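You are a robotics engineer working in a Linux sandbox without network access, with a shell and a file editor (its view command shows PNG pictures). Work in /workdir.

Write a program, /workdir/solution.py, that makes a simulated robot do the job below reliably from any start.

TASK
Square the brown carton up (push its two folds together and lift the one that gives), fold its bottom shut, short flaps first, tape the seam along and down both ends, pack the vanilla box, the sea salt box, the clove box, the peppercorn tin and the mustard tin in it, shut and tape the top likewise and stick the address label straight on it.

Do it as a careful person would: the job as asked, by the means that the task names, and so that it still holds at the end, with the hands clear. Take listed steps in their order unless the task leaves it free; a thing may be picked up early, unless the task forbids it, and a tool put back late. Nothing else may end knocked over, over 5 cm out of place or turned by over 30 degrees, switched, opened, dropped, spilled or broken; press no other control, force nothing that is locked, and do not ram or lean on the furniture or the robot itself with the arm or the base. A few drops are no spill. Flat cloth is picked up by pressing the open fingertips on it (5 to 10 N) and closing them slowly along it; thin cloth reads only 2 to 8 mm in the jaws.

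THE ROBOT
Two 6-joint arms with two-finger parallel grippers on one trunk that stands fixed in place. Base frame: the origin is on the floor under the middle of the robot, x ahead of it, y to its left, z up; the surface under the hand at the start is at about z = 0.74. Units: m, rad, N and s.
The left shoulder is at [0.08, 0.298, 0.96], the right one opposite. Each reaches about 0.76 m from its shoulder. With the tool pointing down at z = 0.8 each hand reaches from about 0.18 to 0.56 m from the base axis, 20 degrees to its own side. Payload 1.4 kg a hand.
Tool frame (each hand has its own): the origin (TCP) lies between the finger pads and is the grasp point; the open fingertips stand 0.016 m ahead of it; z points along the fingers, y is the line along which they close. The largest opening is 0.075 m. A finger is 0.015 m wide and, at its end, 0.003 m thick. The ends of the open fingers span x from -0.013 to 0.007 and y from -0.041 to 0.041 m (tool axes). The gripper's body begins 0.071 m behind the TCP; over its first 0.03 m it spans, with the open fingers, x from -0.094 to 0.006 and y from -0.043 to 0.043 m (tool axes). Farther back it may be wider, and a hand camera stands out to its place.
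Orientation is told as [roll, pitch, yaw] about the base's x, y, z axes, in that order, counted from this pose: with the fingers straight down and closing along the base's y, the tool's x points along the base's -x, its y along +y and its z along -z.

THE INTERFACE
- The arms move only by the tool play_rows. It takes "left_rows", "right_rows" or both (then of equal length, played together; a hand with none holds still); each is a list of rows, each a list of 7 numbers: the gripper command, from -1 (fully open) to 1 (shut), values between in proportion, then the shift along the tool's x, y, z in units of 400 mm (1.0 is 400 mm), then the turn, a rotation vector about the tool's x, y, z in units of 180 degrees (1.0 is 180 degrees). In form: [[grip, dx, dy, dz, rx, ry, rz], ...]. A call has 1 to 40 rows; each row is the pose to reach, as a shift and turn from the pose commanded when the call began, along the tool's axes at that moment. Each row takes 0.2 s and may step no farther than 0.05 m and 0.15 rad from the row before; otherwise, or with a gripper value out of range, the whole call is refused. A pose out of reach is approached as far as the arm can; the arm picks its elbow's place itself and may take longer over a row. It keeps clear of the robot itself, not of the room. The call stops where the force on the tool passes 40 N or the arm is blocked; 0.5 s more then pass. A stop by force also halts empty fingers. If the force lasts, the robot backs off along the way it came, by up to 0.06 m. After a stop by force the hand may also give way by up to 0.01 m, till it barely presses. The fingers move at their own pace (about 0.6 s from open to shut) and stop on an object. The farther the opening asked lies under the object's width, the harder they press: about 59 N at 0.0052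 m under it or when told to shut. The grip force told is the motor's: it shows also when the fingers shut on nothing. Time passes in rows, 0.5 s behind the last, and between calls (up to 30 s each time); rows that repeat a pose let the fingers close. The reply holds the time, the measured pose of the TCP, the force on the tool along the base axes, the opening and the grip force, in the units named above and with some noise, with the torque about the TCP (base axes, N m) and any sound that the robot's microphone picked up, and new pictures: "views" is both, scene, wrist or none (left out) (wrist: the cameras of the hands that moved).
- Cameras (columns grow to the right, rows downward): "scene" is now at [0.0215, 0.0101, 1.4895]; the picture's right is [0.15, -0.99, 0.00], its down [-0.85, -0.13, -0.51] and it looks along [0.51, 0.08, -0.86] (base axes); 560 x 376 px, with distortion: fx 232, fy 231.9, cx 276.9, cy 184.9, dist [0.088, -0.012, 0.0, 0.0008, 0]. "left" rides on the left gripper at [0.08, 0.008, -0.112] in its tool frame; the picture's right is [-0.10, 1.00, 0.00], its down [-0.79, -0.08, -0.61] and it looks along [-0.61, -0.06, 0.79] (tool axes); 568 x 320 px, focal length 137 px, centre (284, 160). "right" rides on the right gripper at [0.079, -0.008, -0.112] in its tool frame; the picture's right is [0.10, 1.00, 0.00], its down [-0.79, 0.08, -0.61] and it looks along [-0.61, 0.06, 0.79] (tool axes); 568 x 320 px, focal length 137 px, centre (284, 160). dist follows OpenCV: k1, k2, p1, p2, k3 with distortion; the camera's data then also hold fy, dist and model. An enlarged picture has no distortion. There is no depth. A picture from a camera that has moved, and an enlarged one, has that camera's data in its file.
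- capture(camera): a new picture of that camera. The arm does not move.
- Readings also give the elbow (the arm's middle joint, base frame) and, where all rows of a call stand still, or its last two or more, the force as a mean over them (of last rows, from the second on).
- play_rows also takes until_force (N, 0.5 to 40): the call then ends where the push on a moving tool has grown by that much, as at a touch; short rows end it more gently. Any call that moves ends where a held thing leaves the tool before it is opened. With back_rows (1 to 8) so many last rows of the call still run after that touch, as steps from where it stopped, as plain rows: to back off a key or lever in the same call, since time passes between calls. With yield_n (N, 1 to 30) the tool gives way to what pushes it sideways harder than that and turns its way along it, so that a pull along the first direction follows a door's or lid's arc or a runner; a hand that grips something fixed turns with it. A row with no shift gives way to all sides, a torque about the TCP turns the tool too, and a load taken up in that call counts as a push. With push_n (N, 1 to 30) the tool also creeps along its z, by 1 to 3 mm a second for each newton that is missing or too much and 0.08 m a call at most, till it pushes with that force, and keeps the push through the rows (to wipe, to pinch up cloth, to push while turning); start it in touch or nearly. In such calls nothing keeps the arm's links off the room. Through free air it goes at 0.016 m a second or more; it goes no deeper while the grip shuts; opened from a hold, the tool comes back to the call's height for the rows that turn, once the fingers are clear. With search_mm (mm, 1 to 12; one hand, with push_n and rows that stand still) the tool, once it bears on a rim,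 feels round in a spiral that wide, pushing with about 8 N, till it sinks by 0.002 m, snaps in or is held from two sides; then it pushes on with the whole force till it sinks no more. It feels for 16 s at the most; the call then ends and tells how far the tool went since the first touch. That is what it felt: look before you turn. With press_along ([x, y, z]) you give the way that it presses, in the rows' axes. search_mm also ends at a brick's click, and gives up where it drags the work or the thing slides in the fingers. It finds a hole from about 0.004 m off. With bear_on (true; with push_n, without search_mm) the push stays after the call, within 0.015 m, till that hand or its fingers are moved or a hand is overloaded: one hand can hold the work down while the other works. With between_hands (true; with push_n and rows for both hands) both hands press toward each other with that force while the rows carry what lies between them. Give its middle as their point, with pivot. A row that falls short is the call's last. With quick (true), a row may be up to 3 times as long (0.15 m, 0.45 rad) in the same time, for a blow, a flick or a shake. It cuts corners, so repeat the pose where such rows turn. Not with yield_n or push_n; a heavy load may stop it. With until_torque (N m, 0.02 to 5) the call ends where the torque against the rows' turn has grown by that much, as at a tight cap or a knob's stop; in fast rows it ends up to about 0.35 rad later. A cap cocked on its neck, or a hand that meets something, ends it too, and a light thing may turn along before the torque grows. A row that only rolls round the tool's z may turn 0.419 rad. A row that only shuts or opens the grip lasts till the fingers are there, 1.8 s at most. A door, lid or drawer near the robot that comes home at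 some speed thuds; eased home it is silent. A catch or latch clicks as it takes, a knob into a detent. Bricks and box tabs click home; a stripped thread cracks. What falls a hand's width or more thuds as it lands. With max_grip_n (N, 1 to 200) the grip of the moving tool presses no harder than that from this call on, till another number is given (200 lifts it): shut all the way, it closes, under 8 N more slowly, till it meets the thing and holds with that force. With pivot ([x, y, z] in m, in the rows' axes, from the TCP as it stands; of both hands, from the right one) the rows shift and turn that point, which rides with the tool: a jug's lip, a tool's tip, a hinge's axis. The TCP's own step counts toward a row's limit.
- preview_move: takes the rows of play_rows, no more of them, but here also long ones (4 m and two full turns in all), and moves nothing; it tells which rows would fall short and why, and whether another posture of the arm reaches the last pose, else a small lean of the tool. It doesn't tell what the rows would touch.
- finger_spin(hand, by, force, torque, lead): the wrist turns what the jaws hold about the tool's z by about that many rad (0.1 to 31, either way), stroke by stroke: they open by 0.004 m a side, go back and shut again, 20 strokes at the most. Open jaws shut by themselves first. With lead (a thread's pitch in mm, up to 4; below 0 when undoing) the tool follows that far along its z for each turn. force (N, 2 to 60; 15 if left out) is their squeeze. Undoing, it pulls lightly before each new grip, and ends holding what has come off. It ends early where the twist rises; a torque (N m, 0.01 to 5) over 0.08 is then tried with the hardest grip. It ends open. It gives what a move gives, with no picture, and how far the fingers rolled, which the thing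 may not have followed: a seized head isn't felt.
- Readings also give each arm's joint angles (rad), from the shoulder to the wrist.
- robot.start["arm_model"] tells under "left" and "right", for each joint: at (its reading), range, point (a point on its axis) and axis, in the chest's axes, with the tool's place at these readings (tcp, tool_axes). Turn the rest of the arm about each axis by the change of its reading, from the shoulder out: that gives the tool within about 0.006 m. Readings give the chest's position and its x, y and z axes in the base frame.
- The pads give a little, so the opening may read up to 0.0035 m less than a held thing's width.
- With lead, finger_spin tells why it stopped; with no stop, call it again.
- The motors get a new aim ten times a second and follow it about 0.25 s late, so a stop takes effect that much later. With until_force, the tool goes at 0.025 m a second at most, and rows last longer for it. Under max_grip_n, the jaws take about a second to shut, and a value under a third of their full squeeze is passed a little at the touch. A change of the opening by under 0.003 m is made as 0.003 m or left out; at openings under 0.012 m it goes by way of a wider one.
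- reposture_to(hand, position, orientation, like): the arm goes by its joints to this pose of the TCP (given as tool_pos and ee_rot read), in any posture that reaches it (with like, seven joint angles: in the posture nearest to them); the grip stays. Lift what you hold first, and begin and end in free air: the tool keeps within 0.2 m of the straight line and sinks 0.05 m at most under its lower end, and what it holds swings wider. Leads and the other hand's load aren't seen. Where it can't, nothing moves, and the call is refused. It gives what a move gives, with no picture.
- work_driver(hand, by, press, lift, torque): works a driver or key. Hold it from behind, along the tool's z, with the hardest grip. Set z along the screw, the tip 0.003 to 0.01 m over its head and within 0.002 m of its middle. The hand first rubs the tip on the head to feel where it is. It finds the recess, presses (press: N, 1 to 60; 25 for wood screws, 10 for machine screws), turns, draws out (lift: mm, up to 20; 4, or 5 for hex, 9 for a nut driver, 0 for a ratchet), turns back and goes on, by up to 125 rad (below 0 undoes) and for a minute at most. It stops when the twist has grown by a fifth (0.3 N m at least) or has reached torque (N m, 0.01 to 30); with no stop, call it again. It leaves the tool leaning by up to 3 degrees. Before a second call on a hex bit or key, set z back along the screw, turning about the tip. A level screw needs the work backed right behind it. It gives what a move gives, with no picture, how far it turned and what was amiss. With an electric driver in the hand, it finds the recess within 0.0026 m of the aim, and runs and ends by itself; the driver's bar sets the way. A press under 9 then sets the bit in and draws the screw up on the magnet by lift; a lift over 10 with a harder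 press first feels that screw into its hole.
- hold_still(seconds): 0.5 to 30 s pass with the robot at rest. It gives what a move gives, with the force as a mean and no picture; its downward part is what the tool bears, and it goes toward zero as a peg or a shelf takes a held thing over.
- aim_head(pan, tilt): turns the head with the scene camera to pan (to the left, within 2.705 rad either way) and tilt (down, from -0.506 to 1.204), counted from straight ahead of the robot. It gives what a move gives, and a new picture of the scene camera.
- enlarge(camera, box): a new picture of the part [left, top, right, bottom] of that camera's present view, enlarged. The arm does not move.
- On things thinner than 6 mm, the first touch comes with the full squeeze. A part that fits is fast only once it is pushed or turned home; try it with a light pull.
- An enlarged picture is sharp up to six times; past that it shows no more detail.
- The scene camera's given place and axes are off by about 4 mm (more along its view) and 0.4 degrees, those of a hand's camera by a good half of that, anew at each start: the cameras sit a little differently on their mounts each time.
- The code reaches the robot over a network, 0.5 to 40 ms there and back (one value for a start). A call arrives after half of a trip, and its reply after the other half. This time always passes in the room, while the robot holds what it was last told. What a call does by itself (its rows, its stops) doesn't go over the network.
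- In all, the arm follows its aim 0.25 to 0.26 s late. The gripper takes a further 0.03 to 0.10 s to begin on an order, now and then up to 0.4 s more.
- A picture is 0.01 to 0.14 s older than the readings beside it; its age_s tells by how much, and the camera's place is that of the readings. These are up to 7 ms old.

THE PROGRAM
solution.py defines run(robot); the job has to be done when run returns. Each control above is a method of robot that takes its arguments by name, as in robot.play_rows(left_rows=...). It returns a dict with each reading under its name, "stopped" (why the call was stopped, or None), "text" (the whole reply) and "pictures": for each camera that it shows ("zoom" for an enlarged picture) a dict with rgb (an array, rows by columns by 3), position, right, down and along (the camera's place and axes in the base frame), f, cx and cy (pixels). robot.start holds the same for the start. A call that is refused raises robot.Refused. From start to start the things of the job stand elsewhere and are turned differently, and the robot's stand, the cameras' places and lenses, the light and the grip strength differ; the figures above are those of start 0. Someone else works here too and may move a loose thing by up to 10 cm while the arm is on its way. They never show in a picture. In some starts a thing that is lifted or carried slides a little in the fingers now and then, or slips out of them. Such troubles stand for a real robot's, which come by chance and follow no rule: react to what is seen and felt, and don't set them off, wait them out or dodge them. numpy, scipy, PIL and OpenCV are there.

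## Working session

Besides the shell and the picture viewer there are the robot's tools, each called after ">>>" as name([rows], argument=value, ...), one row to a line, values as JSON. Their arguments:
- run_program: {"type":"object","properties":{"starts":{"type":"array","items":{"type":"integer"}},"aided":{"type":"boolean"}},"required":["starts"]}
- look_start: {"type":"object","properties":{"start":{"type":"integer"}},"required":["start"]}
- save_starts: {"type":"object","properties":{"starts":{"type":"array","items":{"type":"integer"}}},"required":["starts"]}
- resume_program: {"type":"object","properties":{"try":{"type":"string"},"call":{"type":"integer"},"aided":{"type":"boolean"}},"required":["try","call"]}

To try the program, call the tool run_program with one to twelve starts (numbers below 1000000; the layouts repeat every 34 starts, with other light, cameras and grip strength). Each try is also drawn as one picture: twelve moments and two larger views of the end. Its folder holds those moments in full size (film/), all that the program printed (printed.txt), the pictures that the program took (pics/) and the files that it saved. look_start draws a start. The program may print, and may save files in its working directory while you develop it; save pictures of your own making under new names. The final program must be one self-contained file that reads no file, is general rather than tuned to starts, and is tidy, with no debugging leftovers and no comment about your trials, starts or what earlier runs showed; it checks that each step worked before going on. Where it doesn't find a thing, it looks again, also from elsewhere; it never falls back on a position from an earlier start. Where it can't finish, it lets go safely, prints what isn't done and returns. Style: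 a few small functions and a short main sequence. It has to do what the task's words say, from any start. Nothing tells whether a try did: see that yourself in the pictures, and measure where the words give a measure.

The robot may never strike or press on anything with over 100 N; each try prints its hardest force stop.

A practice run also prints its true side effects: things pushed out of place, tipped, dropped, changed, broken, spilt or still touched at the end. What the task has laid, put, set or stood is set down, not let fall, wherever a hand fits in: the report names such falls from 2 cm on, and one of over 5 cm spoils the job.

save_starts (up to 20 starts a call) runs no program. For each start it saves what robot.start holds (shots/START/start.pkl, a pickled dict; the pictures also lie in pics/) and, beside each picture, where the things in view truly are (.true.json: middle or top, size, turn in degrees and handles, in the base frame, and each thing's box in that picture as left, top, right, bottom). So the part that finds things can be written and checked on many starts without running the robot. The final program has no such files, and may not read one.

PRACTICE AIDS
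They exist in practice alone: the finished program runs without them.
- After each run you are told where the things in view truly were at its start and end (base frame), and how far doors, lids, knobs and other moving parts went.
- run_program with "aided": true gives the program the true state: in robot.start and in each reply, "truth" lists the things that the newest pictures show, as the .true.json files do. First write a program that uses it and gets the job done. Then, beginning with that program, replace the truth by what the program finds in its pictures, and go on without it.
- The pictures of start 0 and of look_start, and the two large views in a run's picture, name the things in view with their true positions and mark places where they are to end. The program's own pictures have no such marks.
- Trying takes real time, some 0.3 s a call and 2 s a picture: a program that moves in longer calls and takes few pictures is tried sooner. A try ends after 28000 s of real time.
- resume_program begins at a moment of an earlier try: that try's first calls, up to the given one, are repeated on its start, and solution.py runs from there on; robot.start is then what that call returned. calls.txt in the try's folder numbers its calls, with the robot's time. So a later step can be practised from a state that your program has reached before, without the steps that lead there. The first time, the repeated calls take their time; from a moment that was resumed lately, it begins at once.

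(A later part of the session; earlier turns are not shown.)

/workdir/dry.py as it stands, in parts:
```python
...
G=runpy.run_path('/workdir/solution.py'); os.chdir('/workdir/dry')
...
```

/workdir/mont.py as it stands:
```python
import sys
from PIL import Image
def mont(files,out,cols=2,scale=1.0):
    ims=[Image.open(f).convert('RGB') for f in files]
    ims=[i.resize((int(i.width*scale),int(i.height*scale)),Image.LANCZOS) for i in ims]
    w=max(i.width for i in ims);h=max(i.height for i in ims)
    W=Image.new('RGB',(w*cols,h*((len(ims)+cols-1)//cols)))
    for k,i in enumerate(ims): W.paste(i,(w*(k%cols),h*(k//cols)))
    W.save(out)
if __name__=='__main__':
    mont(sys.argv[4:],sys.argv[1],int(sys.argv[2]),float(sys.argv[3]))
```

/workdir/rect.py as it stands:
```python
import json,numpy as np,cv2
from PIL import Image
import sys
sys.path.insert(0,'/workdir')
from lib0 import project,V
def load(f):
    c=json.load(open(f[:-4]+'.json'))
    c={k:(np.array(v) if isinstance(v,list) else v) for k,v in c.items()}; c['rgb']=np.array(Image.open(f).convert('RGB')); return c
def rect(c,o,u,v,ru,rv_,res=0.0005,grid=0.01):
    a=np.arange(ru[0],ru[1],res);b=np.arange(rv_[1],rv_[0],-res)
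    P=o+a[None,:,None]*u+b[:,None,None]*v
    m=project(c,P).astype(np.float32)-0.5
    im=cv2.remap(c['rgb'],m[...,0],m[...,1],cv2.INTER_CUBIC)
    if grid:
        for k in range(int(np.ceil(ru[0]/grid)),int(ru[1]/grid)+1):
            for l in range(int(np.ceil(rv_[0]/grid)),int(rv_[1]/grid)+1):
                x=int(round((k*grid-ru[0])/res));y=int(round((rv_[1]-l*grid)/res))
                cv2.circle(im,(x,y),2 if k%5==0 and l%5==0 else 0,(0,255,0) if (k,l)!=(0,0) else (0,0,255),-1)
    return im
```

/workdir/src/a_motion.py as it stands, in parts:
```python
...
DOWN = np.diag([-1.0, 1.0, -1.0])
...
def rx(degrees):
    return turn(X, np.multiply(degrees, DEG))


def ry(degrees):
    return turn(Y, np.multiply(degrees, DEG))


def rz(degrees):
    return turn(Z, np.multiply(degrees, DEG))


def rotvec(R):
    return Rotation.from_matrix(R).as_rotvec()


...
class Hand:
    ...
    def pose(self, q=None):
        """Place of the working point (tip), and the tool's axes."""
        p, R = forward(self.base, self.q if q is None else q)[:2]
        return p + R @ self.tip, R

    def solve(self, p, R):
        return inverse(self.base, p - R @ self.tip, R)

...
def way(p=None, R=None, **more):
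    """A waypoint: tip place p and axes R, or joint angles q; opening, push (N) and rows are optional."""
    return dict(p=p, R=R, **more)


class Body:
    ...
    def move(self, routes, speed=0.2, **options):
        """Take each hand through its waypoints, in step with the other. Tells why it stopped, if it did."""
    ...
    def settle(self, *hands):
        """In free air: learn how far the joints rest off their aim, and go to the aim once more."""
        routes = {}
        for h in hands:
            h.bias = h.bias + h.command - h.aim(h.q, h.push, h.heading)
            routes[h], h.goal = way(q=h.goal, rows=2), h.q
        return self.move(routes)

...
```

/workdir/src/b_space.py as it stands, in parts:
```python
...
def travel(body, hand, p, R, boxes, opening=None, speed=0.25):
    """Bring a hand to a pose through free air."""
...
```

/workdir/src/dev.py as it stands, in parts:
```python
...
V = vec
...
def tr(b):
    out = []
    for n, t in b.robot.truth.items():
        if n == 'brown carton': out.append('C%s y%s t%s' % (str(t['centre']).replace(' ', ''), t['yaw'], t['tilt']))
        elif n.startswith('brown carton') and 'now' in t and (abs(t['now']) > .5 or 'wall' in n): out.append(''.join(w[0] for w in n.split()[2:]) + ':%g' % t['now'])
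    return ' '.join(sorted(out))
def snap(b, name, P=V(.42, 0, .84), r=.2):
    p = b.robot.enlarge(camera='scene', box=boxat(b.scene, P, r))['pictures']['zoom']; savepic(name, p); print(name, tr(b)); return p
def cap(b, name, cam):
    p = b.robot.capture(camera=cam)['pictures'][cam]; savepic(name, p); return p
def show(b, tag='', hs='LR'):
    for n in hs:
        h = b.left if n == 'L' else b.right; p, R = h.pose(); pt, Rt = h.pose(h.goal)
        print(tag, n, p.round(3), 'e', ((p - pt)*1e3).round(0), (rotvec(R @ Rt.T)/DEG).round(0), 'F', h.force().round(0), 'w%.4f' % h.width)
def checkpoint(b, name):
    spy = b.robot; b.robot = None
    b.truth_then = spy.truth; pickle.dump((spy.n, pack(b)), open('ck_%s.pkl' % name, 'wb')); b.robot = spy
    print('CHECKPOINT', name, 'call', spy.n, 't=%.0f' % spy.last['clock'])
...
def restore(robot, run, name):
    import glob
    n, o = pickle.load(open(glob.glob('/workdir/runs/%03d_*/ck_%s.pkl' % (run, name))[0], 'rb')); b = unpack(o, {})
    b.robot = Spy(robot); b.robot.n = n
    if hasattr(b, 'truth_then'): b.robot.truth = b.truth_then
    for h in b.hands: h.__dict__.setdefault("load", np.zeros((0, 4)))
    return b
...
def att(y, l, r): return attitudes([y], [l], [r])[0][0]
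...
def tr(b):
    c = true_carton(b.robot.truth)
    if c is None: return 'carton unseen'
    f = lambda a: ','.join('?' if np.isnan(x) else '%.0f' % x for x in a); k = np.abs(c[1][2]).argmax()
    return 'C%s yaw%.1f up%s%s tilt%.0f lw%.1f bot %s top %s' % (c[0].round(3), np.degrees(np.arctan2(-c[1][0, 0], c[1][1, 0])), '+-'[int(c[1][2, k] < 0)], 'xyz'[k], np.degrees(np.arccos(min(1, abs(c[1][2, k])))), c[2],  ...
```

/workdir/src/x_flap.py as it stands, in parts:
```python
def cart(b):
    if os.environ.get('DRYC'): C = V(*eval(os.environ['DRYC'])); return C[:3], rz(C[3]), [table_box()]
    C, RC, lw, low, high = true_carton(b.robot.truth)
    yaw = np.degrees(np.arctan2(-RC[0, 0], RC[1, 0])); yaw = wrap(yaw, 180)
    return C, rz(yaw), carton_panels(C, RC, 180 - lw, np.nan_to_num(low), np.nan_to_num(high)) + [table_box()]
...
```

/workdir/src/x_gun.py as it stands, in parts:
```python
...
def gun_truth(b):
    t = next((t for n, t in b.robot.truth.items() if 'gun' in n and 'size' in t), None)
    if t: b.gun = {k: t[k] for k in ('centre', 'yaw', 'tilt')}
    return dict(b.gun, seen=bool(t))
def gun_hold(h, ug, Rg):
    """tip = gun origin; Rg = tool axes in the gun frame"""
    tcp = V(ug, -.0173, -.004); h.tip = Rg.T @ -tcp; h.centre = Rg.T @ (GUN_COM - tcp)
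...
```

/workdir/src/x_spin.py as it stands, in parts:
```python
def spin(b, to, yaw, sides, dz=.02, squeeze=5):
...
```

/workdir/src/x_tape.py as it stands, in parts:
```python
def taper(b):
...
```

```bash
cd /workdir && cat src/x_sq.py src/x_turn.py src/x_flap.py src/x_spin.py src/x_gun.py src/x_tape.py src/e10.py src/e6.py
```

```text
def T(b, n): return b.robot.truth[n]
def wall(b):
    for n, x in b.robot.truth.items():
        if n.endswith('left wall') or n.endswith('right wall'): return x['now']
def shift_item(b, h, name, to, yaw=0, pitch=-10):
    R = rz(yaw) @ ry(pitch) @ DOWN; h.tip = np.zeros(3)
    for k in range(3):
        p = T(b, name)['centre'][:2]
        b.move({h: way(V(*p, .86), R, opening=OPEN)}); b.settle(h)
        b.move({h: [way(V(*p, .764)), way(opening=SHUT, rows=4)]}, .1)
        if h.width > .02: break
        b.move({h: way(V(*p, .86), R, opening=OPEN)}); cap(b, 'w', h.side)
    b.move({h: [way(V(*p, .85)), way(V(*to, .85)), way(V(*to, .765)), way(opening=OPEN, rows=4), way(V(*to, .88))]}, .15)
def square(b, x=.441, y=-.007, rl=33, w=.009):
    L, R = b.left, b.right
    RL = rx(-rl) @ ry(-15) @ DOWN; RR = rx(38) @ ry(-15) @ DOWN
    yl = y + .105; yr = y - .255
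    L.tip = V(.004, -.003, .016); R.tip = V(.004, .003 + w/2, .016)
    b.move({L: way((x + .005, yl + .012, .86), RL, opening=0), R: way((x + .005, yr - .012, .86), RR, opening=w)})
    b.move({L: way((x + .005, yl + .012, .765)), R: way((x + .005, yr - .012, .77))}, .1); b.settle(L, R); show(b)
    b.move({L: way((x + .005, yl + .012, .742), push=(0, 0, -1)), R: way((x + .005, yr - .012, .747), push=(0, 0, -1))}, .05); show(b)
    zl = L.pose()[0][2]; zr = R.pose()[0][2]
    snap(b, 'a0', V(x, y - .05, .8))
    b.move({L: way((x, yl, zl), push=(0, -3, -1.5)), R: way((x, yr, zr), push=(0, 3, -1.5))}, .03); show(b); print(tr(b))
    for F, z in ((8, .0), (8, .015), (11, .015), (14, .015), (17, .015), (22, .02)):
        s = z/.36
        b.move({L: way(push=(0, -F, F*s - 1)), R: way((x, yr, zr + z), push=(0, F, -F*s + .5))}, .03); print(F, z, tr(b))
        if wall(b) > 4: break
    else: raise Failed('no')
    show(b)
    b.sq = (x, y, zr, zl)
    arc(b, [(11, F), (13, F), (15, F), (17, F - 2), (20, 7), (24, 5)])
    arc(b, [(t, 4) for t in range(28, 61, 4)])
    arc(b, [(t, 3) for t in range(62, 91, 4)])
def corner(b, th):
    x, y, zr, zl = b.sq
    return V(x, y - .105 - .15*np.cos(th*DEG), zr - .005 + .15*np.sin(th*DEG))
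def arc(b, ths):
    L, R = b.hands; x, y, zr, zl = b.sq; rs, ls = [], []
    for th, F in ths:
        f = corner(b, th); d = unit(V(x, y + .105, zl) - f)
        rs.append(way(f, push=F*d)); ls.append(way(push=-F*d*Y - 2*Z))
    b.move({R: rs, L: ls}); show(b, hs='R'); print(tr(b))
MIRROR = np.diag([1., -1, 1])
def mirror(R): return MIRROR @ R @ MIRROR
def roll_over(b, to, z1, psi=30, gam=-25, squeeze=5):
    L, R = b.hands
    C, RC, lw, low, high = true_carton(b.robot.truth)
    panels = carton_panels(C, RC, 180 - lw, np.nan_to_num(low), np.nan_to_num(high)) + [table_box()]
    F0 = rz(np.degrees(np.arctan2(-RC[0, 0], RC[1, 0])))
    Rg = ry(psi) @ rx(-90) @ DOWN @ ry(gam); G = {L: Rg, R: mirror(Rg)}
    def both(C, F, gap=0., push=0., **k):
        return {h: way(C + F @ Y*h.sign*(.1085 + gap), F @ G[h], push=-push*h.sign*(F @ Y), **k) for h in b.hands}
    def go(legs, v): return b.move({h: [l[h] for l in legs] for h in b.hands}, v)
    for h in b.hands:
        h.tip = V(.005, 0, .016); w = both(C, F0, .03)[h]; travel(b, h, w['p'], w['R'], panels, .06)
    b.settle(L, R)
    go([both(C, F0), both(C, F0, 0, squeeze, rows=3)], .05); show(b); print(tr(b))
    up = lambda t: V(*(C[:2] + t*(np.array(to) - C[:2])), .905)
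    go([both(up(0), F0, 0, squeeze)] + [both(up(t), rz((1 - t)*np.degrees(rotvec(F0)[2])) @ ry(90*t), 0, squeeze) for t in np.linspace(0, 1, 7)[1:]], .1); show(b); print(tr(b))
    go([both(V(*to, z1), ry(90), 0, squeeze)], .05); show(b); print(tr(b))
    go([both(V(*to, z1), ry(90), 0, 0), both(V(*to, z1), ry(90), .04)], .05)
    snap(b, 'turned', V(*to, .87))
def cart(b):
    if os.environ.get('DRYC'): C = V(*eval(os.environ['DRYC'])); return C[:3], rz(C[3]), [table_box()]
    C, RC, lw, low, high = true_carton(b.robot.truth)
    yaw = np.degrees(np.arctan2(-RC[0, 0], RC[1, 0])); yaw = wrap(yaw, 180)
    return C, rz(yaw), carton_panels(C, RC, 180 - lw, np.nan_to_num(low), np.nan_to_num(high)) + [table_box()]
def short_flaps(b, end=155, lean=45, r=.058, hold=30):
    L, R = b.hands; C, F, P = cart(b)
    def at(h, th, off=.004): return C + F @ V(0, h.sign*(.105 - r*np.sin(th*DEG) + off*np.cos(th*DEG)), .047 + r*np.cos(th*DEG) + off*np.sin(th*DEG))
    for h in b.hands:
        h.tip = V(0, 0, .016); travel(b, h, at(h, 0, .03), F @ att(-90*h.sign, lean, 0), P, .03)
    b.settle(L, R)
    A = lambda h, t: F @ att(-90*h.sign, np.interp(t, [0, 90, 130], [lean, 40, 32]), 0)
    b.move({h: [way(at(h, t), A(h, t)) for t in np.arange(0, end + 1, 5)] for h in b.hands}, .08); print('in', tr(b))
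    b.robot.hold_still(seconds=hold); b.robot.hold_still(seconds=hold)
    b.move({h: [way(at(h, t), A(h, t)) for t in np.arange(end, 69, -10)] + [way(C + F @ V(0, .05*h.sign, .16))] for h in b.hands}, .1); print('  out', tr(b))
def long_flaps(b, hold=30):
    L, R = b.hands; C, F, P = cart(b); L.tip = V(.004, 0, .016)
    def at(h, th, off=None):
        r = np.interp(th, [0, 30, 90], [.062, .064, .056])
        if off is None: off = np.interp(th, [0, 45, 90], [.014, .004, .002]) if h is R else .003
        return C + F @ V(-h.sign*(.075 - r*np.sin(th*DEG) + off*np.cos(th*DEG)), 0 if h is L else .02, .0505 + r*np.cos(th*DEG) + off*np.sin(th*DEG))
    A = lambda h, t: F @ (att(0, np.interp(t, [10, 55], [48, 68]), 0) if h is L else att(78, 56, 0))
    def arc(h, a, c): return [way(at(h, t), A(h, t), push=min(t/4, 5)*(F @ V(h.sign*np.cos(t*DEG), 0, -np.sin(t*DEG)*min(1, t/60)))) for t in np.arange(a, c + 1, 8.5)]
    travel(b, L, at(L, 0, .025), A(L, 0), P, OPEN); travel(b, R, at(R, 0, .035), A(R, 0), P, 0); b.settle(L, R)
    mv = b.move
    def spy(*a, **k): r = mv(*a, **k); print(tr(b)[:8], tr(b)[-30:], *[x for h in b.hands for x in (h.push.round(0), ((h.pose()[0] - h.pose(h.goal)[0])*1e3).round(0))]); return r
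    b.move = spy; b.track({h: arc(h, 5, 90) for h in b.hands}); del b.move
    b.move({h: way(push=(0, 0, -6.5)) for h in b.hands}); print('long', tr(b)); show(b)
    snap(b, 'long', C)
    b.robot.hold_still(seconds=hold)
    b.move({h: [way(at(h, t), push=(0, 0, 0)) for t in (80, 65, 50)] + [way(C + F @ (V(.03, -.06, .14) if h is R else V(-.06, 0, .14)))] for h in b.hands}, .1); print('  out', tr(b))
def hold_flaps(b, y=.06, force=12):
    L, R = b.hands; C, F, P = cart(b); L.tip = V(0, 0, .016)
    travel(b, L, C + F @ V(0, y, .12), F @ att(-80, 45, 0), P, .05); b.settle(L)
    b.move({L: [way(C + F @ V(0, y, .056), push=(0, 0, -8)), way(push=(0, 0, -force))]}, .05); print('held', tr(b)); show(b, hs='L')
def spin(b, to, yaw, sides, dz=.02, squeeze=5):
    L, R = b.hands; C, F, P = cart(b); y0 = np.degrees(rotvec(F)[2])
    def at(h, t, gap=0., push=0., **k):
        y = y0 + t*(yaw - y0); c = C + t*(V(*to, C[2]) - C); n = h.sign*rz(y) @ (X if sides else Y)
        if sides: A = att(-92, 58, 0) if h is L else att(y + 5, 58, 0)
        else: A = att(-90 + y*.9, 58, 0) if h is L else att(80 + y*.14, 62, y*.35)
        return way(c + n*((.0785 if sides else .1085) + gap) + dz*Z, A, push=-push*n, **k)
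    for h in b.hands:
        h.tip = V(.004, 0, .016); w = at(h, 0, .03); travel(b, h, w['p'], w['R'], P, 0)
    b.settle(L, R)
    b.move({h: [at(h, 0), at(h, 0, 0, squeeze, rows=3)] for h in b.hands}, .05); print(tr(b)[:40])
    b.move({h: [at(h, t, 0, squeeze) for t in np.linspace(0, 1, 8)[1:]] for h in b.hands}, .08); print(tr(b)[:40])
    b.move({h: [at(h, 1, 0, 0), at(h, 1, .025)] for h in b.hands}, .05); snap(b, 'spun', V(*to, .87))
    if os.environ.get('DRY'): os.environ['DRYC'] = str((*to, float(C[2]), yaw))
def long_flaps(b, hold=30):
    L, R = b.hands; C, F, P = cart(b); L.tip = R.tip = V(.004, 0, .016)
    def at(h, th, off=None):
        r = np.interp(th, [0, 30, 90], [.062, .064, .056])
        if off is None: off = np.interp(th, [0, 45, 90], [.008, .004, .002]) if h is L else .003
        return C + F @ V(h.sign*(.075 - r*np.sin(th*DEG) + off*np.cos(th*DEG)), 0, .0505 + r*np.cos(th*DEG) + off*np.sin(th*DEG))
    A = lambda h, t: F @ att(0, np.interp(t, [10, 55], [48, 60]), 0) if h is R else att(-88, 56, 0)
    def arc(h, a, c): return [way(at(h, t), A(h, t), push=min(t/4, 5)*(F @ V(-h.sign*np.cos(t*DEG), 0, -np.sin(t*DEG)*min(1, t/60)))) for t in np.arange(a, c + 1, 8.5)]
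    travel(b, R, at(R, 0, .025), A(R, 0), P, OPEN); travel(b, L, at(L, 0, .035), A(L, 0), P, 0); b.settle(L, R)
    mv = b.move
    def spy(*a, **k): r = mv(*a, **k); return r
    b.move = spy; b.track({h: arc(h, 5, 90) for h in b.hands}); del b.move
    b.move({h: way(push=(0, 0, -6.5)) for h in b.hands}); print('long', tr(b)); show(b)
    snap(b, 'long', C)
    b.robot.hold_still(seconds=hold)
    b.move({h: [way(at(h, t), push=(0, 0, 0)) for t in (80, 65, 50)] + [way(C + F @ V(.06*h.sign, 0, .14))] for h in b.hands}, .1); print('  out', tr(b))
def hold_flaps(b, y=.06, force=12):
    L, R = b.hands; C, F, P = cart(b); L.tip = V(0, 0, .016)
    travel(b, L, C + F @ V(0, y, .12), F @ att(-90, 45, 0), P, .05); b.settle(L)
    b.move({L: [way(C + F @ V(0, y, .056), push=(0, 0, -8)), way(push=(0, 0, -force))]}, .05); print('held', tr(b)); show(b, hs='L')
GUN_ROLLER = V(.1415, -.0505, 0); GUN_COM = V(.02, -.005, 0)
def gun_truth(b):
    t = next((t for n, t in b.robot.truth.items() if 'gun' in n and 'size' in t), None)
    if t: b.gun = {k: t[k] for k in ('centre', 'yaw', 'tilt')}
    return dict(b.gun, seen=bool(t))
def gun_hold(h, ug, Rg):
    """tip = gun origin; Rg = tool axes in the gun frame"""
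    tcp = V(ug, -.0173, -.004); h.tip = Rg.T @ -tcp; h.centre = Rg.T @ (GUN_COM - tcp)
def gun_carry(b, h, ug, Rg, to, yaw, mass=.5, lift=.09):
    t = gun_truth(b); G = rz(t['yaw']); c = V(*t['centre']); gun_hold(h, ug, Rg)
    travel(b, h, c + .08*Z, G @ Rg, b.P, .06); b.settle(h); cap(b, 'w1', 'right')
    b.move({h: [way(c), way(opening=0, rows=4)]}, .08)
    h.mass = mass; b.move({h: way(c + lift*Z)}, .08)
    if to is None: return
    b.move({h: [way(V(*to, .769 + lift), rz(yaw) @ Rg), way(V(*to, .775))]}, .12)
    h.mass = 0; b.move({h: [way(V(*to, .769), rows=3), way(opening=.06, rows=4), way(V(*to, .85))]}, .1); b.gun = dict(centre=[*to, .769], yaw=yaw); cap(b, 'w2', 'right'); print(gun_truth(b))
def gun_axes(d):
    d = d*DEG; return np.array([[0, 0, -1], [-np.sin(d), -np.cos(d), 0], [-np.cos(d), np.sin(d), 0]])
def taper(b):
    L, R = b.hands; C, F = b.C, b.F; G = b.G
    def at(y, z, d, fy=0, fz=0, **k): return way(C + F @ V(-.002, y, .054 + z), F @ gun_axes(d) @ G, push=F @ V(0, fy, fz), **k)
    def go(tag, *ws, v=.04, pic=False):
        b.move({R: list(ws)}, v); p = F.T @ (R.pose()[0] - C) - V(0, 0, .054); Gm = F.T @ R.pose()[1] @ G.T; r = b.robot.last
        print(tag, (p*1e3).round(0), 'd%.0f' % np.degrees(np.arctan2(-Gm[1, 0], -Gm[2, 0])), 'F', R.force().round(0))
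        if pic: savepic(tag, b.robot.enlarge(camera='scene', box=boxat(b.scene, V(.42, p[1], .92 + p[2]), .1))['pictures']['zoom'])
        return 'snap' in r['text']
    return at, go
def fetch_gun(b, first=True):
    L, R = b.hands; b.C, b.F, b.P = C, F, P = cart(b)
    if first: gun_carry(b, R, -.075, ry(-18) @ DOWN, (.38, -.46), 55, lift=.05)
    G = ry(-8) @ DOWN @ rz(180)
    gun_carry(b, R, -.052, G, None, 0, lift=.12)
    R.tip = R.tip + G.T @ GUN_ROLLER; b.G = G
    q = R.solve(C + F @ V(0, -.135, .1), F @ gun_axes(5) @ G)[0]
    b.move({R: way(q=q)}, .12); b.settle(R)
def tape(b):
    L, R = b.hands; b.C, b.F, P = C, F, P = cart(b); at, go = taper(b)
    go('b0', at(-.135, -.05, 3), at(-.1205, -.05, 3), at(-.1205, -.05, 3, 8), at(-.1205, -.05, 3, 8, rows=3))
    go('b1', at(-.1205, -.006, 3, 8))
    go('b2', at(-.1205, .0, 3, 2), at(-.115, .02, 3, 0), at(-.095, .02, 0), at(-.095, .012, 0, 0, -7))
    go('b3', at(-.02, .012, 0, 0, -7), pic=True); print(tr(b))
    top = lambda x, y, z: C + F @ V(x, y, .054 + z)
    b.move({L: [way(push=(0, 0, 0)), way(top(0, .08, .03))]}, .05)
    b.move({L: [way(top(.06, .08, .05), att(-92, 68, 0), opening=.02), way(top(.053, .03, .025))]}, .12); b.settle(L)
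    b.move({L: [way(top(.053, .03, .003)), way(push=(0, 0, -14))]}, .05); show(b, hs='L')
    checkpoint(b, 'half')
    go('b4', at(.05, .012, 5, 0, -7), at(.102, .012, 25, 0, -7), pic=True); print(tr(b))
    go('b5', at(.105, .012, 25, 0, 0), at(.128, .012, 45), at(.132, -.012, 55)); print(tr(b))
    checkpoint(b, 'over')
    b.move({R: [at(.1205, -.012, 55), at(.1205, -.012, 55, -8)], L: [way(), way(push=F @ V(0, 6, -14))]}, .03); go('b6', way()); print(tr(b))
    go('b7', at(.1205, -.05, 55, -8), pic=True); print(tr(b))
    for d in (45, 38, 30, 22):
        if go('c%d' % d, at(.1205, -.05, d, -8), v=.03): break
    b.move({R: [way(push=(0, 0, 0)), at(.15, -.04, 30)], L: way(push=(0, 0, -10))}, .04)
    go('e', at(.15, .05, 20), at(-.1, .08, 10), v=.1); snap(b, 'd', C, .13)
    checkpoint(b, 'cut')
def run(robot):
    b = restore(robot, 39, 'spun'); L, R = b.hands
    spin(b, (.465, 0), 65, True)
    long_flaps(b)
    b.move({R: way((.33, -.3, 1.08), att(0, 50, 0))})
    hold_flaps(b); b.gun = dict(centre=[.494, -.498, .769], yaw=5)
    fetch_gun(b)
    checkpoint(b, 'gun')
    tape(b)
def run(robot):
    b = restore(robot, 23, 'o'); L, R = b.hands
    def over(ths, F=4):
        b.move({R: [way(corner(b, t), push=F*V(0, .2 - np.cos(t*DEG), -np.sin(t*DEG))) for t in ths]}); print(ths[-1], tr(b))
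    b.robot.hold_still(seconds=30); print(tr(b))
    out = lambda t: corner(b, t) + .012*V(0, -np.cos(t*DEG), np.sin(t*DEG))
    over(range(130, 105, -4), 1)
    b.move({R: [way(out(100), push=(0, 0, 0)), way(out(90) + V(0, -.08, .02))]}, .05); snap(b, 'a0')
    checkpoint(b, 'tube')
    roll_over(b, (.42, 0), .8655)
    checkpoint(b, 'up')
```

```bash
cd /workdir && cat dry.py mk.sh && cat >> src/x_gun.py <<'EOF'
def gun_down(b, to, yaw, lift=.12):
    R = b.right; G = b.G; gun_hold(R, -.052, G)
    q = R.solve(V(*to, .769 + lift), rz(yaw) @ G)[0]
    b.move({R: way(q=q)}, .12); b.settle(R); show(b, hs='R')
    b.move({R: way(V(*to, .775))}, .08); R.mass = 0
    b.move({R: [way(V(*to, .769), rows=3), way(opening=.06, rows=4), way(V(*to, .85))]}, .1); b.gun = dict(centre=[*to, .769], yaw=yaw); cap(b, 'w2', 'right'); print(gun_truth(b))
EOF
cat > src/x_turn.py <<'EOF'
MIRROR = np.diag([1., -1, 1])
def mirror(R): return MIRROR @ R @ MIRROR
def roll_over(b, to, z1, psi=30, gam=-25, squeeze=7, off=(0, 0), lift=.905, opening=.04, tag='turned'):
    L, R = b.hands
    C, F0, panels = cart(b)
    Rg = ry(psi) @ rx(-90) @ DOWN @ ry(gam); G = {L: Rg, R: mirror(Rg)}
    def both(C, F, gap=0., push=0., **k):
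        return {h: way(C + F @ V(off[0], h.sign*(.1085 + gap), off[1]), F @ G[h], push=-push*h.sign*(F @ Y), **k) for h in b.hands}
    def go(legs, v): return b.move({h: [l[h] for l in legs] for h in b.hands}, v)
    for h in b.hands:
        h.tip = V(.005, 0, .016); w = both(C, F0, .03)[h]; travel(b, h, w['p'], w['R'], panels, opening)
    b.settle(L, R)
    go([both(C, F0), both(C, F0, 0, squeeze, rows=3)], .05); show(b); print(tr(b))
    up = lambda t: V(*(C[:2] + t*(np.array(to) - C[:2])), lift)
    go([both(up(0), F0, 0, squeeze)] + [both(up(t), rz((1 - t)*np.degrees(rotvec(F0)[2])) @ ry(90*t), 0, squeeze) for t in np.linspace(0, 1, 7)[1:]], .1); show(b); print(tr(b))
    go([both(V(*to, z1), ry(90), 0, squeeze)], .05); print(tr(b))
    go([both(V(*to, z1), ry(90), 0, 0), both(V(*to, z1), ry(90), .04)], .05)
    snap(b, tag, V(*to, .87))
    if os.environ.get('DRY'): os.environ['DRYC'] = str((*to, z1, 0))
EOF
cat > src/e11.py <<'EOF'
def run(robot):
    b = restore(robot, 41, 'cut'); L, R = b.hands
    at, go = taper(b); go('z', at(-.135, .046, 5), v=.1)
    gun_down(b, (.38, -.46), 55)
    b.move({L: [way(push=(0, 0, 0)), way(L.pose()[0] + .06*Z)]}, .08)
    b.move({R: way(q=R.solve(V(.33, -.3, 1.05), att(0, 50, 0))[0])})
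    snap(b, 'a0', V(.46, 0, .88))
    spin(b, (.45, 0), 38, True)
    spin(b, (.43, 0), -6, False)
    checkpoint(b, 'back')
    roll_over(b, (.43, 0), .8185, tag='t1', off=(0, 0.0))
    checkpoint(b, 't1')
    roll_over(b, (.42, .02), .794, tag='t2', lift=.88)
    checkpoint(b, 't2')
EOF
./mk.sh a_motion.py b_space.py dev.py x_flap.py x_spin.py x_gun.py x_tape.py x_turn.py e11.py && DRY=1 DRYC="(.474,-.008,.866,70)" W=.022 python dry.py 30 2>&1 | tail -30
```

```text
"""dry.py START | RUN:NAME  -- runs solution.py on an ideal robot without contact"""
import sys,pickle,os,glob,runpy,numpy as np,json
from scipy.spatial.transform import Rotation as Rot
from maps import truth
os.makedirs('/workdir/dry',exist_ok=True)
i=int(sys.argv[1]); st=pickle.load(open('/workdir/shots/%d/start.pkl'%i,'rb')); st['truth']=list(truth(i).values())
G=runpy.run_path('/workdir/solution.py'); os.chdir('/workdir/dry')
D=np.diag([-1.,1,-1])
class Fake:
    class Refused(Exception): pass
    def __init__(s): s.start=st; s.st=dict(st); s.t=0
    def sync(s,b):
        for h in b.hands:
            p,R=G['forward'](h.base,h.command)[:2]; s.put(h.side,p,R)
    def put(s,side,p,R): s.st[side+'_tool_pos']=p.tolist(); s.st[side+'_ee_rot']=Rot.from_matrix(R@D).as_euler('xyz').tolist()
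    def reply(s,**k): s.st['clock']=s.t; return dict(s.st,stopped=None,text='',**k)
    def play_rows(s,left_rows=None,right_rows=None,**k):
        for side,rows in (('left',left_rows),('right',right_rows)):
            if rows is None: continue
            r=np.array(rows); assert 0<len(r)<=40 and np.abs(r).max()<=1,r
            z=np.vstack([np.zeros(7),r]); assert (np.linalg.norm(np.diff(z[:,1:4],axis=0),axis=1)*.4).max()<.05
            Q=Rot.from_rotvec(z[:,4:]*np.pi); assert (Q[:-1].inv()*Q[1:]).magnitude().max()<.15
            p=np.array(s.st[side+'_tool_pos']); R=Rot.from_euler('xyz',s.st[side+'_ee_rot']).as_matrix()@D
            s.put(side,p+R@r[-1,1:4]*.4,R@Q[-1].as_matrix()); w=(1-r[-1,0])/2*.075; s.st[side+'_width']=w if w>.001 else float(os.environ.get('W',0))
        s.t+=len(r)*.2+.5; return s.reply()
    def hold_still(s,seconds): return s.reply()
    def capture(s,camera): return s.reply(pictures=st['pictures'])
    def aim_head(s,**k): return s.reply()
    def enlarge(s,camera,box): return s.reply(pictures={"zoom":st["pictures"][camera]})
f=Fake(); g=G['run'].__globals__
if 'restore' in g:
    old=g['restore']
    def new(robot,*a):
        b=old(robot,*a); f.sync(b)
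        if hasattr(b,'truth_then'): f.st['truth']=list(b.truth_then.values())
        return b
    g['restore']=new
    if not os.environ.get('V'):
        g['tr']=lambda b:''; g['show']=lambda *a,**k:None
G['run'](f); print('DRY OK t=%.0f'%f.t)
#!/bin/bash
cd /workdir/src; cat "$@" > ../solution.py; python -c "import ast;ast.parse(open('/workdir/solution.py').read())"
z [   8. -156.   79.] d11 F [-0. -0. -4.]
{'centre': [0.58, -0.057, 1.145], 'yaw': -32.0, 'tilt': 89, 'seen': True}
a0 


spun 


spun 
CHECKPOINT back call 141 t=45



t1 
CHECKPOINT t1 call 149 t=67



t2 
CHECKPOINT t2 call 157 t=88
DRY OK t=88
```

>>> resume_program(try="041_start30", call=117, aided=true)

```text
start 30: the program ran to its end; ended at 443 s after 40 calls; force stops 0; side effects: none; picture: runs/042_start30/film.png
truly, at the start (base frame, m): brown carton middle [0.441, -0.007, 0.742], turned -90.0 degrees; vanilla box middle [0.63, 0.241, 0.753], turned 88.0 degrees; brown carton inside top [0.396, -0.007, 0.818], turned -90.0 degrees; sea salt box middle [0.624, 0.038, 0.76], turned -25.0 degrees; clove box middle [0.67, -0.112, 0.758], turned -67.0 degrees; peppercorn tin middle [0.475, 0.169, 0.76], turned 166.0 degrees; mustard tin middle [0.38, 0.342, 0.76], turned 124.0 degrees; address label middle [0.6, -0.375, 0.815], turned -90.0 degrees; brown carton back bottom flap middle [0.352, -0.157, 0.751], turned to 0.0 degrees (shut 90.0, open 0.0); brown carton back wall middle [0.441, -0.157, 0.751], turned to 178.0 degrees (shut 90.0, open 0.0); brown carton back top flap middle [0.529, -0.157, 0.751], turned to 0.0 degrees (shut 90.0, open 0.0); brown carton front bottom flap middle [0.352, -0.007, 0.742], turned to 0.0 degrees (shut 90.0, open 0.0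); brown carton left bottom flap middle [0.356, 0.023, 0.748], turned to 0.0 degrees (shut 90.0, open 0.0); brown carton left wall middle [0.441, 0.023, 0.748], turned to 2.0 degrees (shut 90.0, open 0.0); brown carton left top flap middle [0.526, 0.023, 0.748], turned to 0.0 degrees (shut 90.0, open 0.0); label feeder middle [0.626, -0.375, 0.777], turned -90.0 degrees
truly, at the end (base frame, m): brown carton middle [0.499, 0.024, 0.792], turned -90.0 degrees; vanilla box middle [0.63, 0.241, 0.753], turned 88.0 degrees; brown carton inside top [0.423, 0.025, 0.748], turned -90.0 degrees; sea salt box middle [0.626, 0.042, 0.76], turned -30.0 degrees; clove box middle [0.67, -0.112, 0.758], turned -67.0 degrees; peppercorn tin middle [0.466, 0.419, 0.76], turned 167.0 degrees; mustard tin middle [0.38, 0.342, 0.76], turned 124.0 degrees; address label middle [0.6, -0.375, 0.815], turned -90.0 degrees; brown carton left wall middle [0.423, 0.129, 0.792], turned to 87.9 degrees (shut 90.0, open 0.0); brown carton right wall middle [0.422, -0.085, 0.792], turned to 87.9 degrees (shut 90.0, open 0.0); brown carton left top flap middle [0.423, 0.129, 0.877], turned to -0.0 degrees (shut 90.0, open 0.0); brown carton right top flap middle [0.422, -0.085, 0.877], turned to 0.0 degrees (shut 90.0, open 0.0); brown carton left bottom flap middle [0.424, 0.091, 0.746], turned to 89.8 degrees (shut 90.0, open 0.0); brown carton right bottom flap middle [0.421, -0.047, 0.746], turned to 89.8 degrees (shut 90.0, open 0.0); brown carton front bottom flap middle [0.461, 0.025, 0.742], turned to 90.1 degrees (shut 90.0, open 0.0); brown carton back wall middle [0.346, 0.02, 0.792], turned to 92.1 degrees (shut 90.0, open 0.0)
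truly, parts that move: brown carton back bottom flap turns from 90 (shut) to 0 (open) degrees: 0 at the start, 0 to 90.3 on the way, 90.1 at the end; brown carton back wall turns from 90 (shut) to 0 (open) degrees: 178 at the start, 91.6 to 178 on the way, 92.1 at the end; brown carton back top flap turns from 90 (shut) to 0 (open) degrees: 0 at the start, -0.8 to 1.2 on the way, 0.1 at the end; brown carton front bottom flap turns from 90 (shut) to 0 (open) degrees: 0 at the start, 0 to 90.3 on the way, 90.1 at the end; brown carton left bottom flap turns from 90 (shut) to 0 (open) degrees: 0 at the start, 0 to 90.2 on the way, 89.8 at the end; brown carton left wall turns from 90 (shut) to 0 (open) degrees: 2 at the start, 2 to 88.4 on the way, 87.9 at the end; brown carton left top flap turns from 90 (shut) to 0 (open) degrees: 0 at the start, 0 to 0 on the way, -0 at the end; brown carton right wall turns from 90 (shut) to 0 (open) degrees: 87.4 at the start, 87.4 to 88.4 on the way, 87.9 at the end
z [  -7. -139.   46.] d5 F [ 0.  1. -0.]
 R [ 0.378 -0.458  0.887] e [-2.  2. -2.] [ 1.  1. -0.] F [-1. -1.  2.] w0.0217
{'centre': [0.382, -0.463, 0.769], 'yaw': 55.0, 'tilt': 0, 'seen': True}
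a0 C[ 0.474 -0.007  0.866] yaw69.7 up-z tilt0 lw87.9 bot 90,90,90,90 top ?,?,-0,?
C[ 0.475 -0.009  0.866] yaw69.9 up-z til
C[ 0.456 -0.002  0.866] yaw45.5 up-z til
spun C[ 0.456 -0.002  0.866] yaw43.7 up-z tilt0 lw87.9 bot 90,90,90,90 top 1,?,0,?
C[ 0.457 -0.001  0.866] yaw44.3 up-z til
C[0.426 0.005 0.866] yaw-5.2 up-z tilt0 
spun C[0.426 0.005 0.866] yaw-5.3 up-z tilt0 lw87.9 bot 90,90,90,90 top ?,-0,?,0
CHECKPOINT back call 141 t=399
 L [0.433 0.113 0.868] e [-3. -1.  2.] [-1. -0. -1.] F [ 0. -9. -1.] w0.0399
 R [ 0.419 -0.104  0.868] e [ 3. -1.  2.] [ 0. -0. -1.] F [ 1.  9. -0.] w0.0403
C[0.428 0.006 0.866] yaw-4.3 up-z tilt0 lw87.9 bot 90,90,90,90 top ?,-0,?,0
 L [0.425 0.106 0.901] e [-5. -2. -4.] [ 1. -0. -1.] F [ 2. -8. -0.] w0.0399
 R [ 0.429 -0.11   0.904] e [-1. -2. -1.] [-1. -0.  0.] F [0. 7. 1.] w0.0399
C[0.431 0.001 0.903] yaw2.4 up-y tilt3 lw87.9 bot 90,90,90,90 top ?,-0,?,0
C[ 0.432 -0.     0.821] yaw2.1 up-y tilt2 lw87.9 bot 90,90,90,90 top ?,-0,?,0
t1 C[ 0.433 -0.     0.818] yaw2.1 up-y tilt0 lw87.9 bot 90,90,90,90 top ?,-0,?,0
CHECKPOINT t1 call 149 t=422
 L [0.431 0.108 0.819] e [2. 0. 0.] [-0. -0.  0.] F [-0. -8. -2.] w0.0399
 R [ 0.437 -0.108  0.819] e [0. 1. 1.] [ 1. -0.  0.] F [-1.  7. -2.] w0.0399
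C[0.434 0.002 0.818] yaw1.6 up-y tilt0 lw87.9 bot 90,90,90,90 top ?,-0,?,0
 L [0.42  0.131 0.873] e [ 0.  2. -7.] [ 1. -0. -0.] F [-1. -6.  2.] w0.0399
 R [ 0.418 -0.086  0.877] e [-2.  2. -3.] [-0. -0.  0.] F [-1.  6.  1.] w0.0399
C[0.424 0.024 0.878] yaw0.6 up+z tilt2 lw87.9 bot 90,90,90,90 top ?,-0,?,0
C[0.428 0.025 0.818] yaw0.7 up+z tilt2 lw87.9 bot 90,90,90,90 top ?,-0,?,0
t2 C[0.422 0.025 0.792] yaw-0.3 up+z tilt0 lw87.9 bot 90,90,?,90 top ?,-0,?,0
CHECKPOINT t2 call 157 t=443
```

```bash
cd /workdir; cd runs/042_start30 && python ../../mont.py m.png 2 1 a0.png spun.png t1.png t2.png
```

```text
(no output)
```

View /workdir/runs/042_start30/m.png

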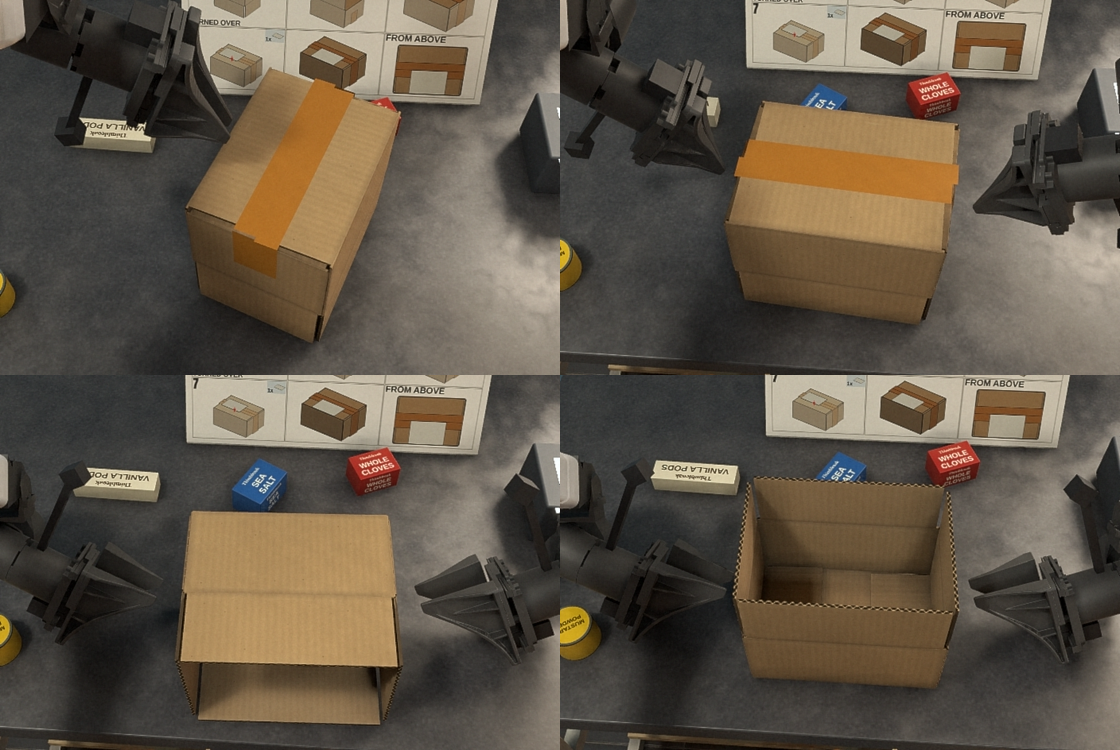

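```bash
cd /workdir && cat maps.py | head -70; ls pics | head -40
```

```text
from rect import *
import pickle
def truth(i):
    T={}
    for c in ['scene','right','left']:
        for t in json.load(open(f'shots/{i}/pics/000_{c}.true.json'))['things']: T[t['name']]=t
    return T
if __name__=='__main__':
  ims=[]
  for i in range(34):
    c=pickle.load(open(f'shots/{i}/start.pkl','rb'))['pictures']['scene']; T=truth(i)
    res=.004
    im=rect(c,V(0,0,.74),V(0,-1,0),V(1,0,0),(-.6,.6),(.1,.9),res=res,grid=0); im=(255*(im/255)**.7).astype('u1')
    px=lambda p:np.stack([(-p[...,1]+.6)/res,(.9-p[...,0])/res],-1).round().astype(np.int32)
    def box(c,s,y,col):
        a=y*np.pi/180;u=V(np.cos(a),np.sin(a));v=V(-u[1],u[0])
        cv2.polylines(im,[px(np.array([V(*c[:2])+u*s[0]/2*i+v*s[1]/2*j for i,j in((1,1),(1,-1),(-1,-1),(-1,1))]))],True,col)
    for n,t in T.items():
        if ('box' in n or 'tin' in n or 'gun' in n): box(t['centre'],t['size'],t['yaw'],(0,255,255))
    t=T['address label'];a=t['yaw']*np.pi/180; box(V(*t['centre'][:2])+.026*V(-np.sin(a),np.cos(a)),(.12,.118),t['yaw'],(255,0,255))
    t=T['brown carton inside'];a=t['yaw']*np.pi/180; box(V(*t['top'][:2])+.045*V(-np.sin(a),np.cos(a))+.075*V(np.cos(a),np.sin(a)),(.36,.252),t['yaw'],(255,255,0))
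    cv2.circle(im,tuple(px(V(.42,0))),2,(255,0,0),-1); cv2.putText(im,str(i),(3,16),0,.6,(255,255,0),2)
    ims.append(im)
  ims+=[0*im]*2
  Image.fromarray(np.vstack([np.hstack(ims[6*k:6*k+6]) for k in range(6)])).save('pics/a.png')
a.png
all0.png
all1.png
all2.png
b.png
m.png
```

```bash
cd /workdir && python maps.py && cat rect.py | head -40
```

```text
import json,numpy as np,cv2
from PIL import Image
import sys
sys.path.insert(0,'/workdir')
from lib0 import project,V
def load(f):
    c=json.load(open(f[:-4]+'.json'))
    c={k:(np.array(v) if isinstance(v,list) else v) for k,v in c.items()}; c['rgb']=np.array(Image.open(f).convert('RGB')); return c
def rect(c,o,u,v,ru,rv_,res=0.0005,grid=0.01):
    a=np.arange(ru[0],ru[1],res);b=np.arange(rv_[1],rv_[0],-res)
    P=o+a[None,:,None]*u+b[:,None,None]*v
    m=project(c,P).astype(np.float32)-0.5
    im=cv2.remap(c['rgb'],m[...,0],m[...,1],cv2.INTER_CUBIC)
    if grid:
        for k in range(int(np.ceil(ru[0]/grid)),int(ru[1]/grid)+1):
            for l in range(int(np.ceil(rv_[0]/grid)),int(rv_[1]/grid)+1):
                x=int(round((k*grid-ru[0])/res));y=int(round((rv_[1]-l*grid)/res))
                cv2.circle(im,(x,y),2 if k%5==0 and l%5==0 else 0,(0,255,0) if (k,l)!=(0,0) else (0,0,255),-1)
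    return im
```

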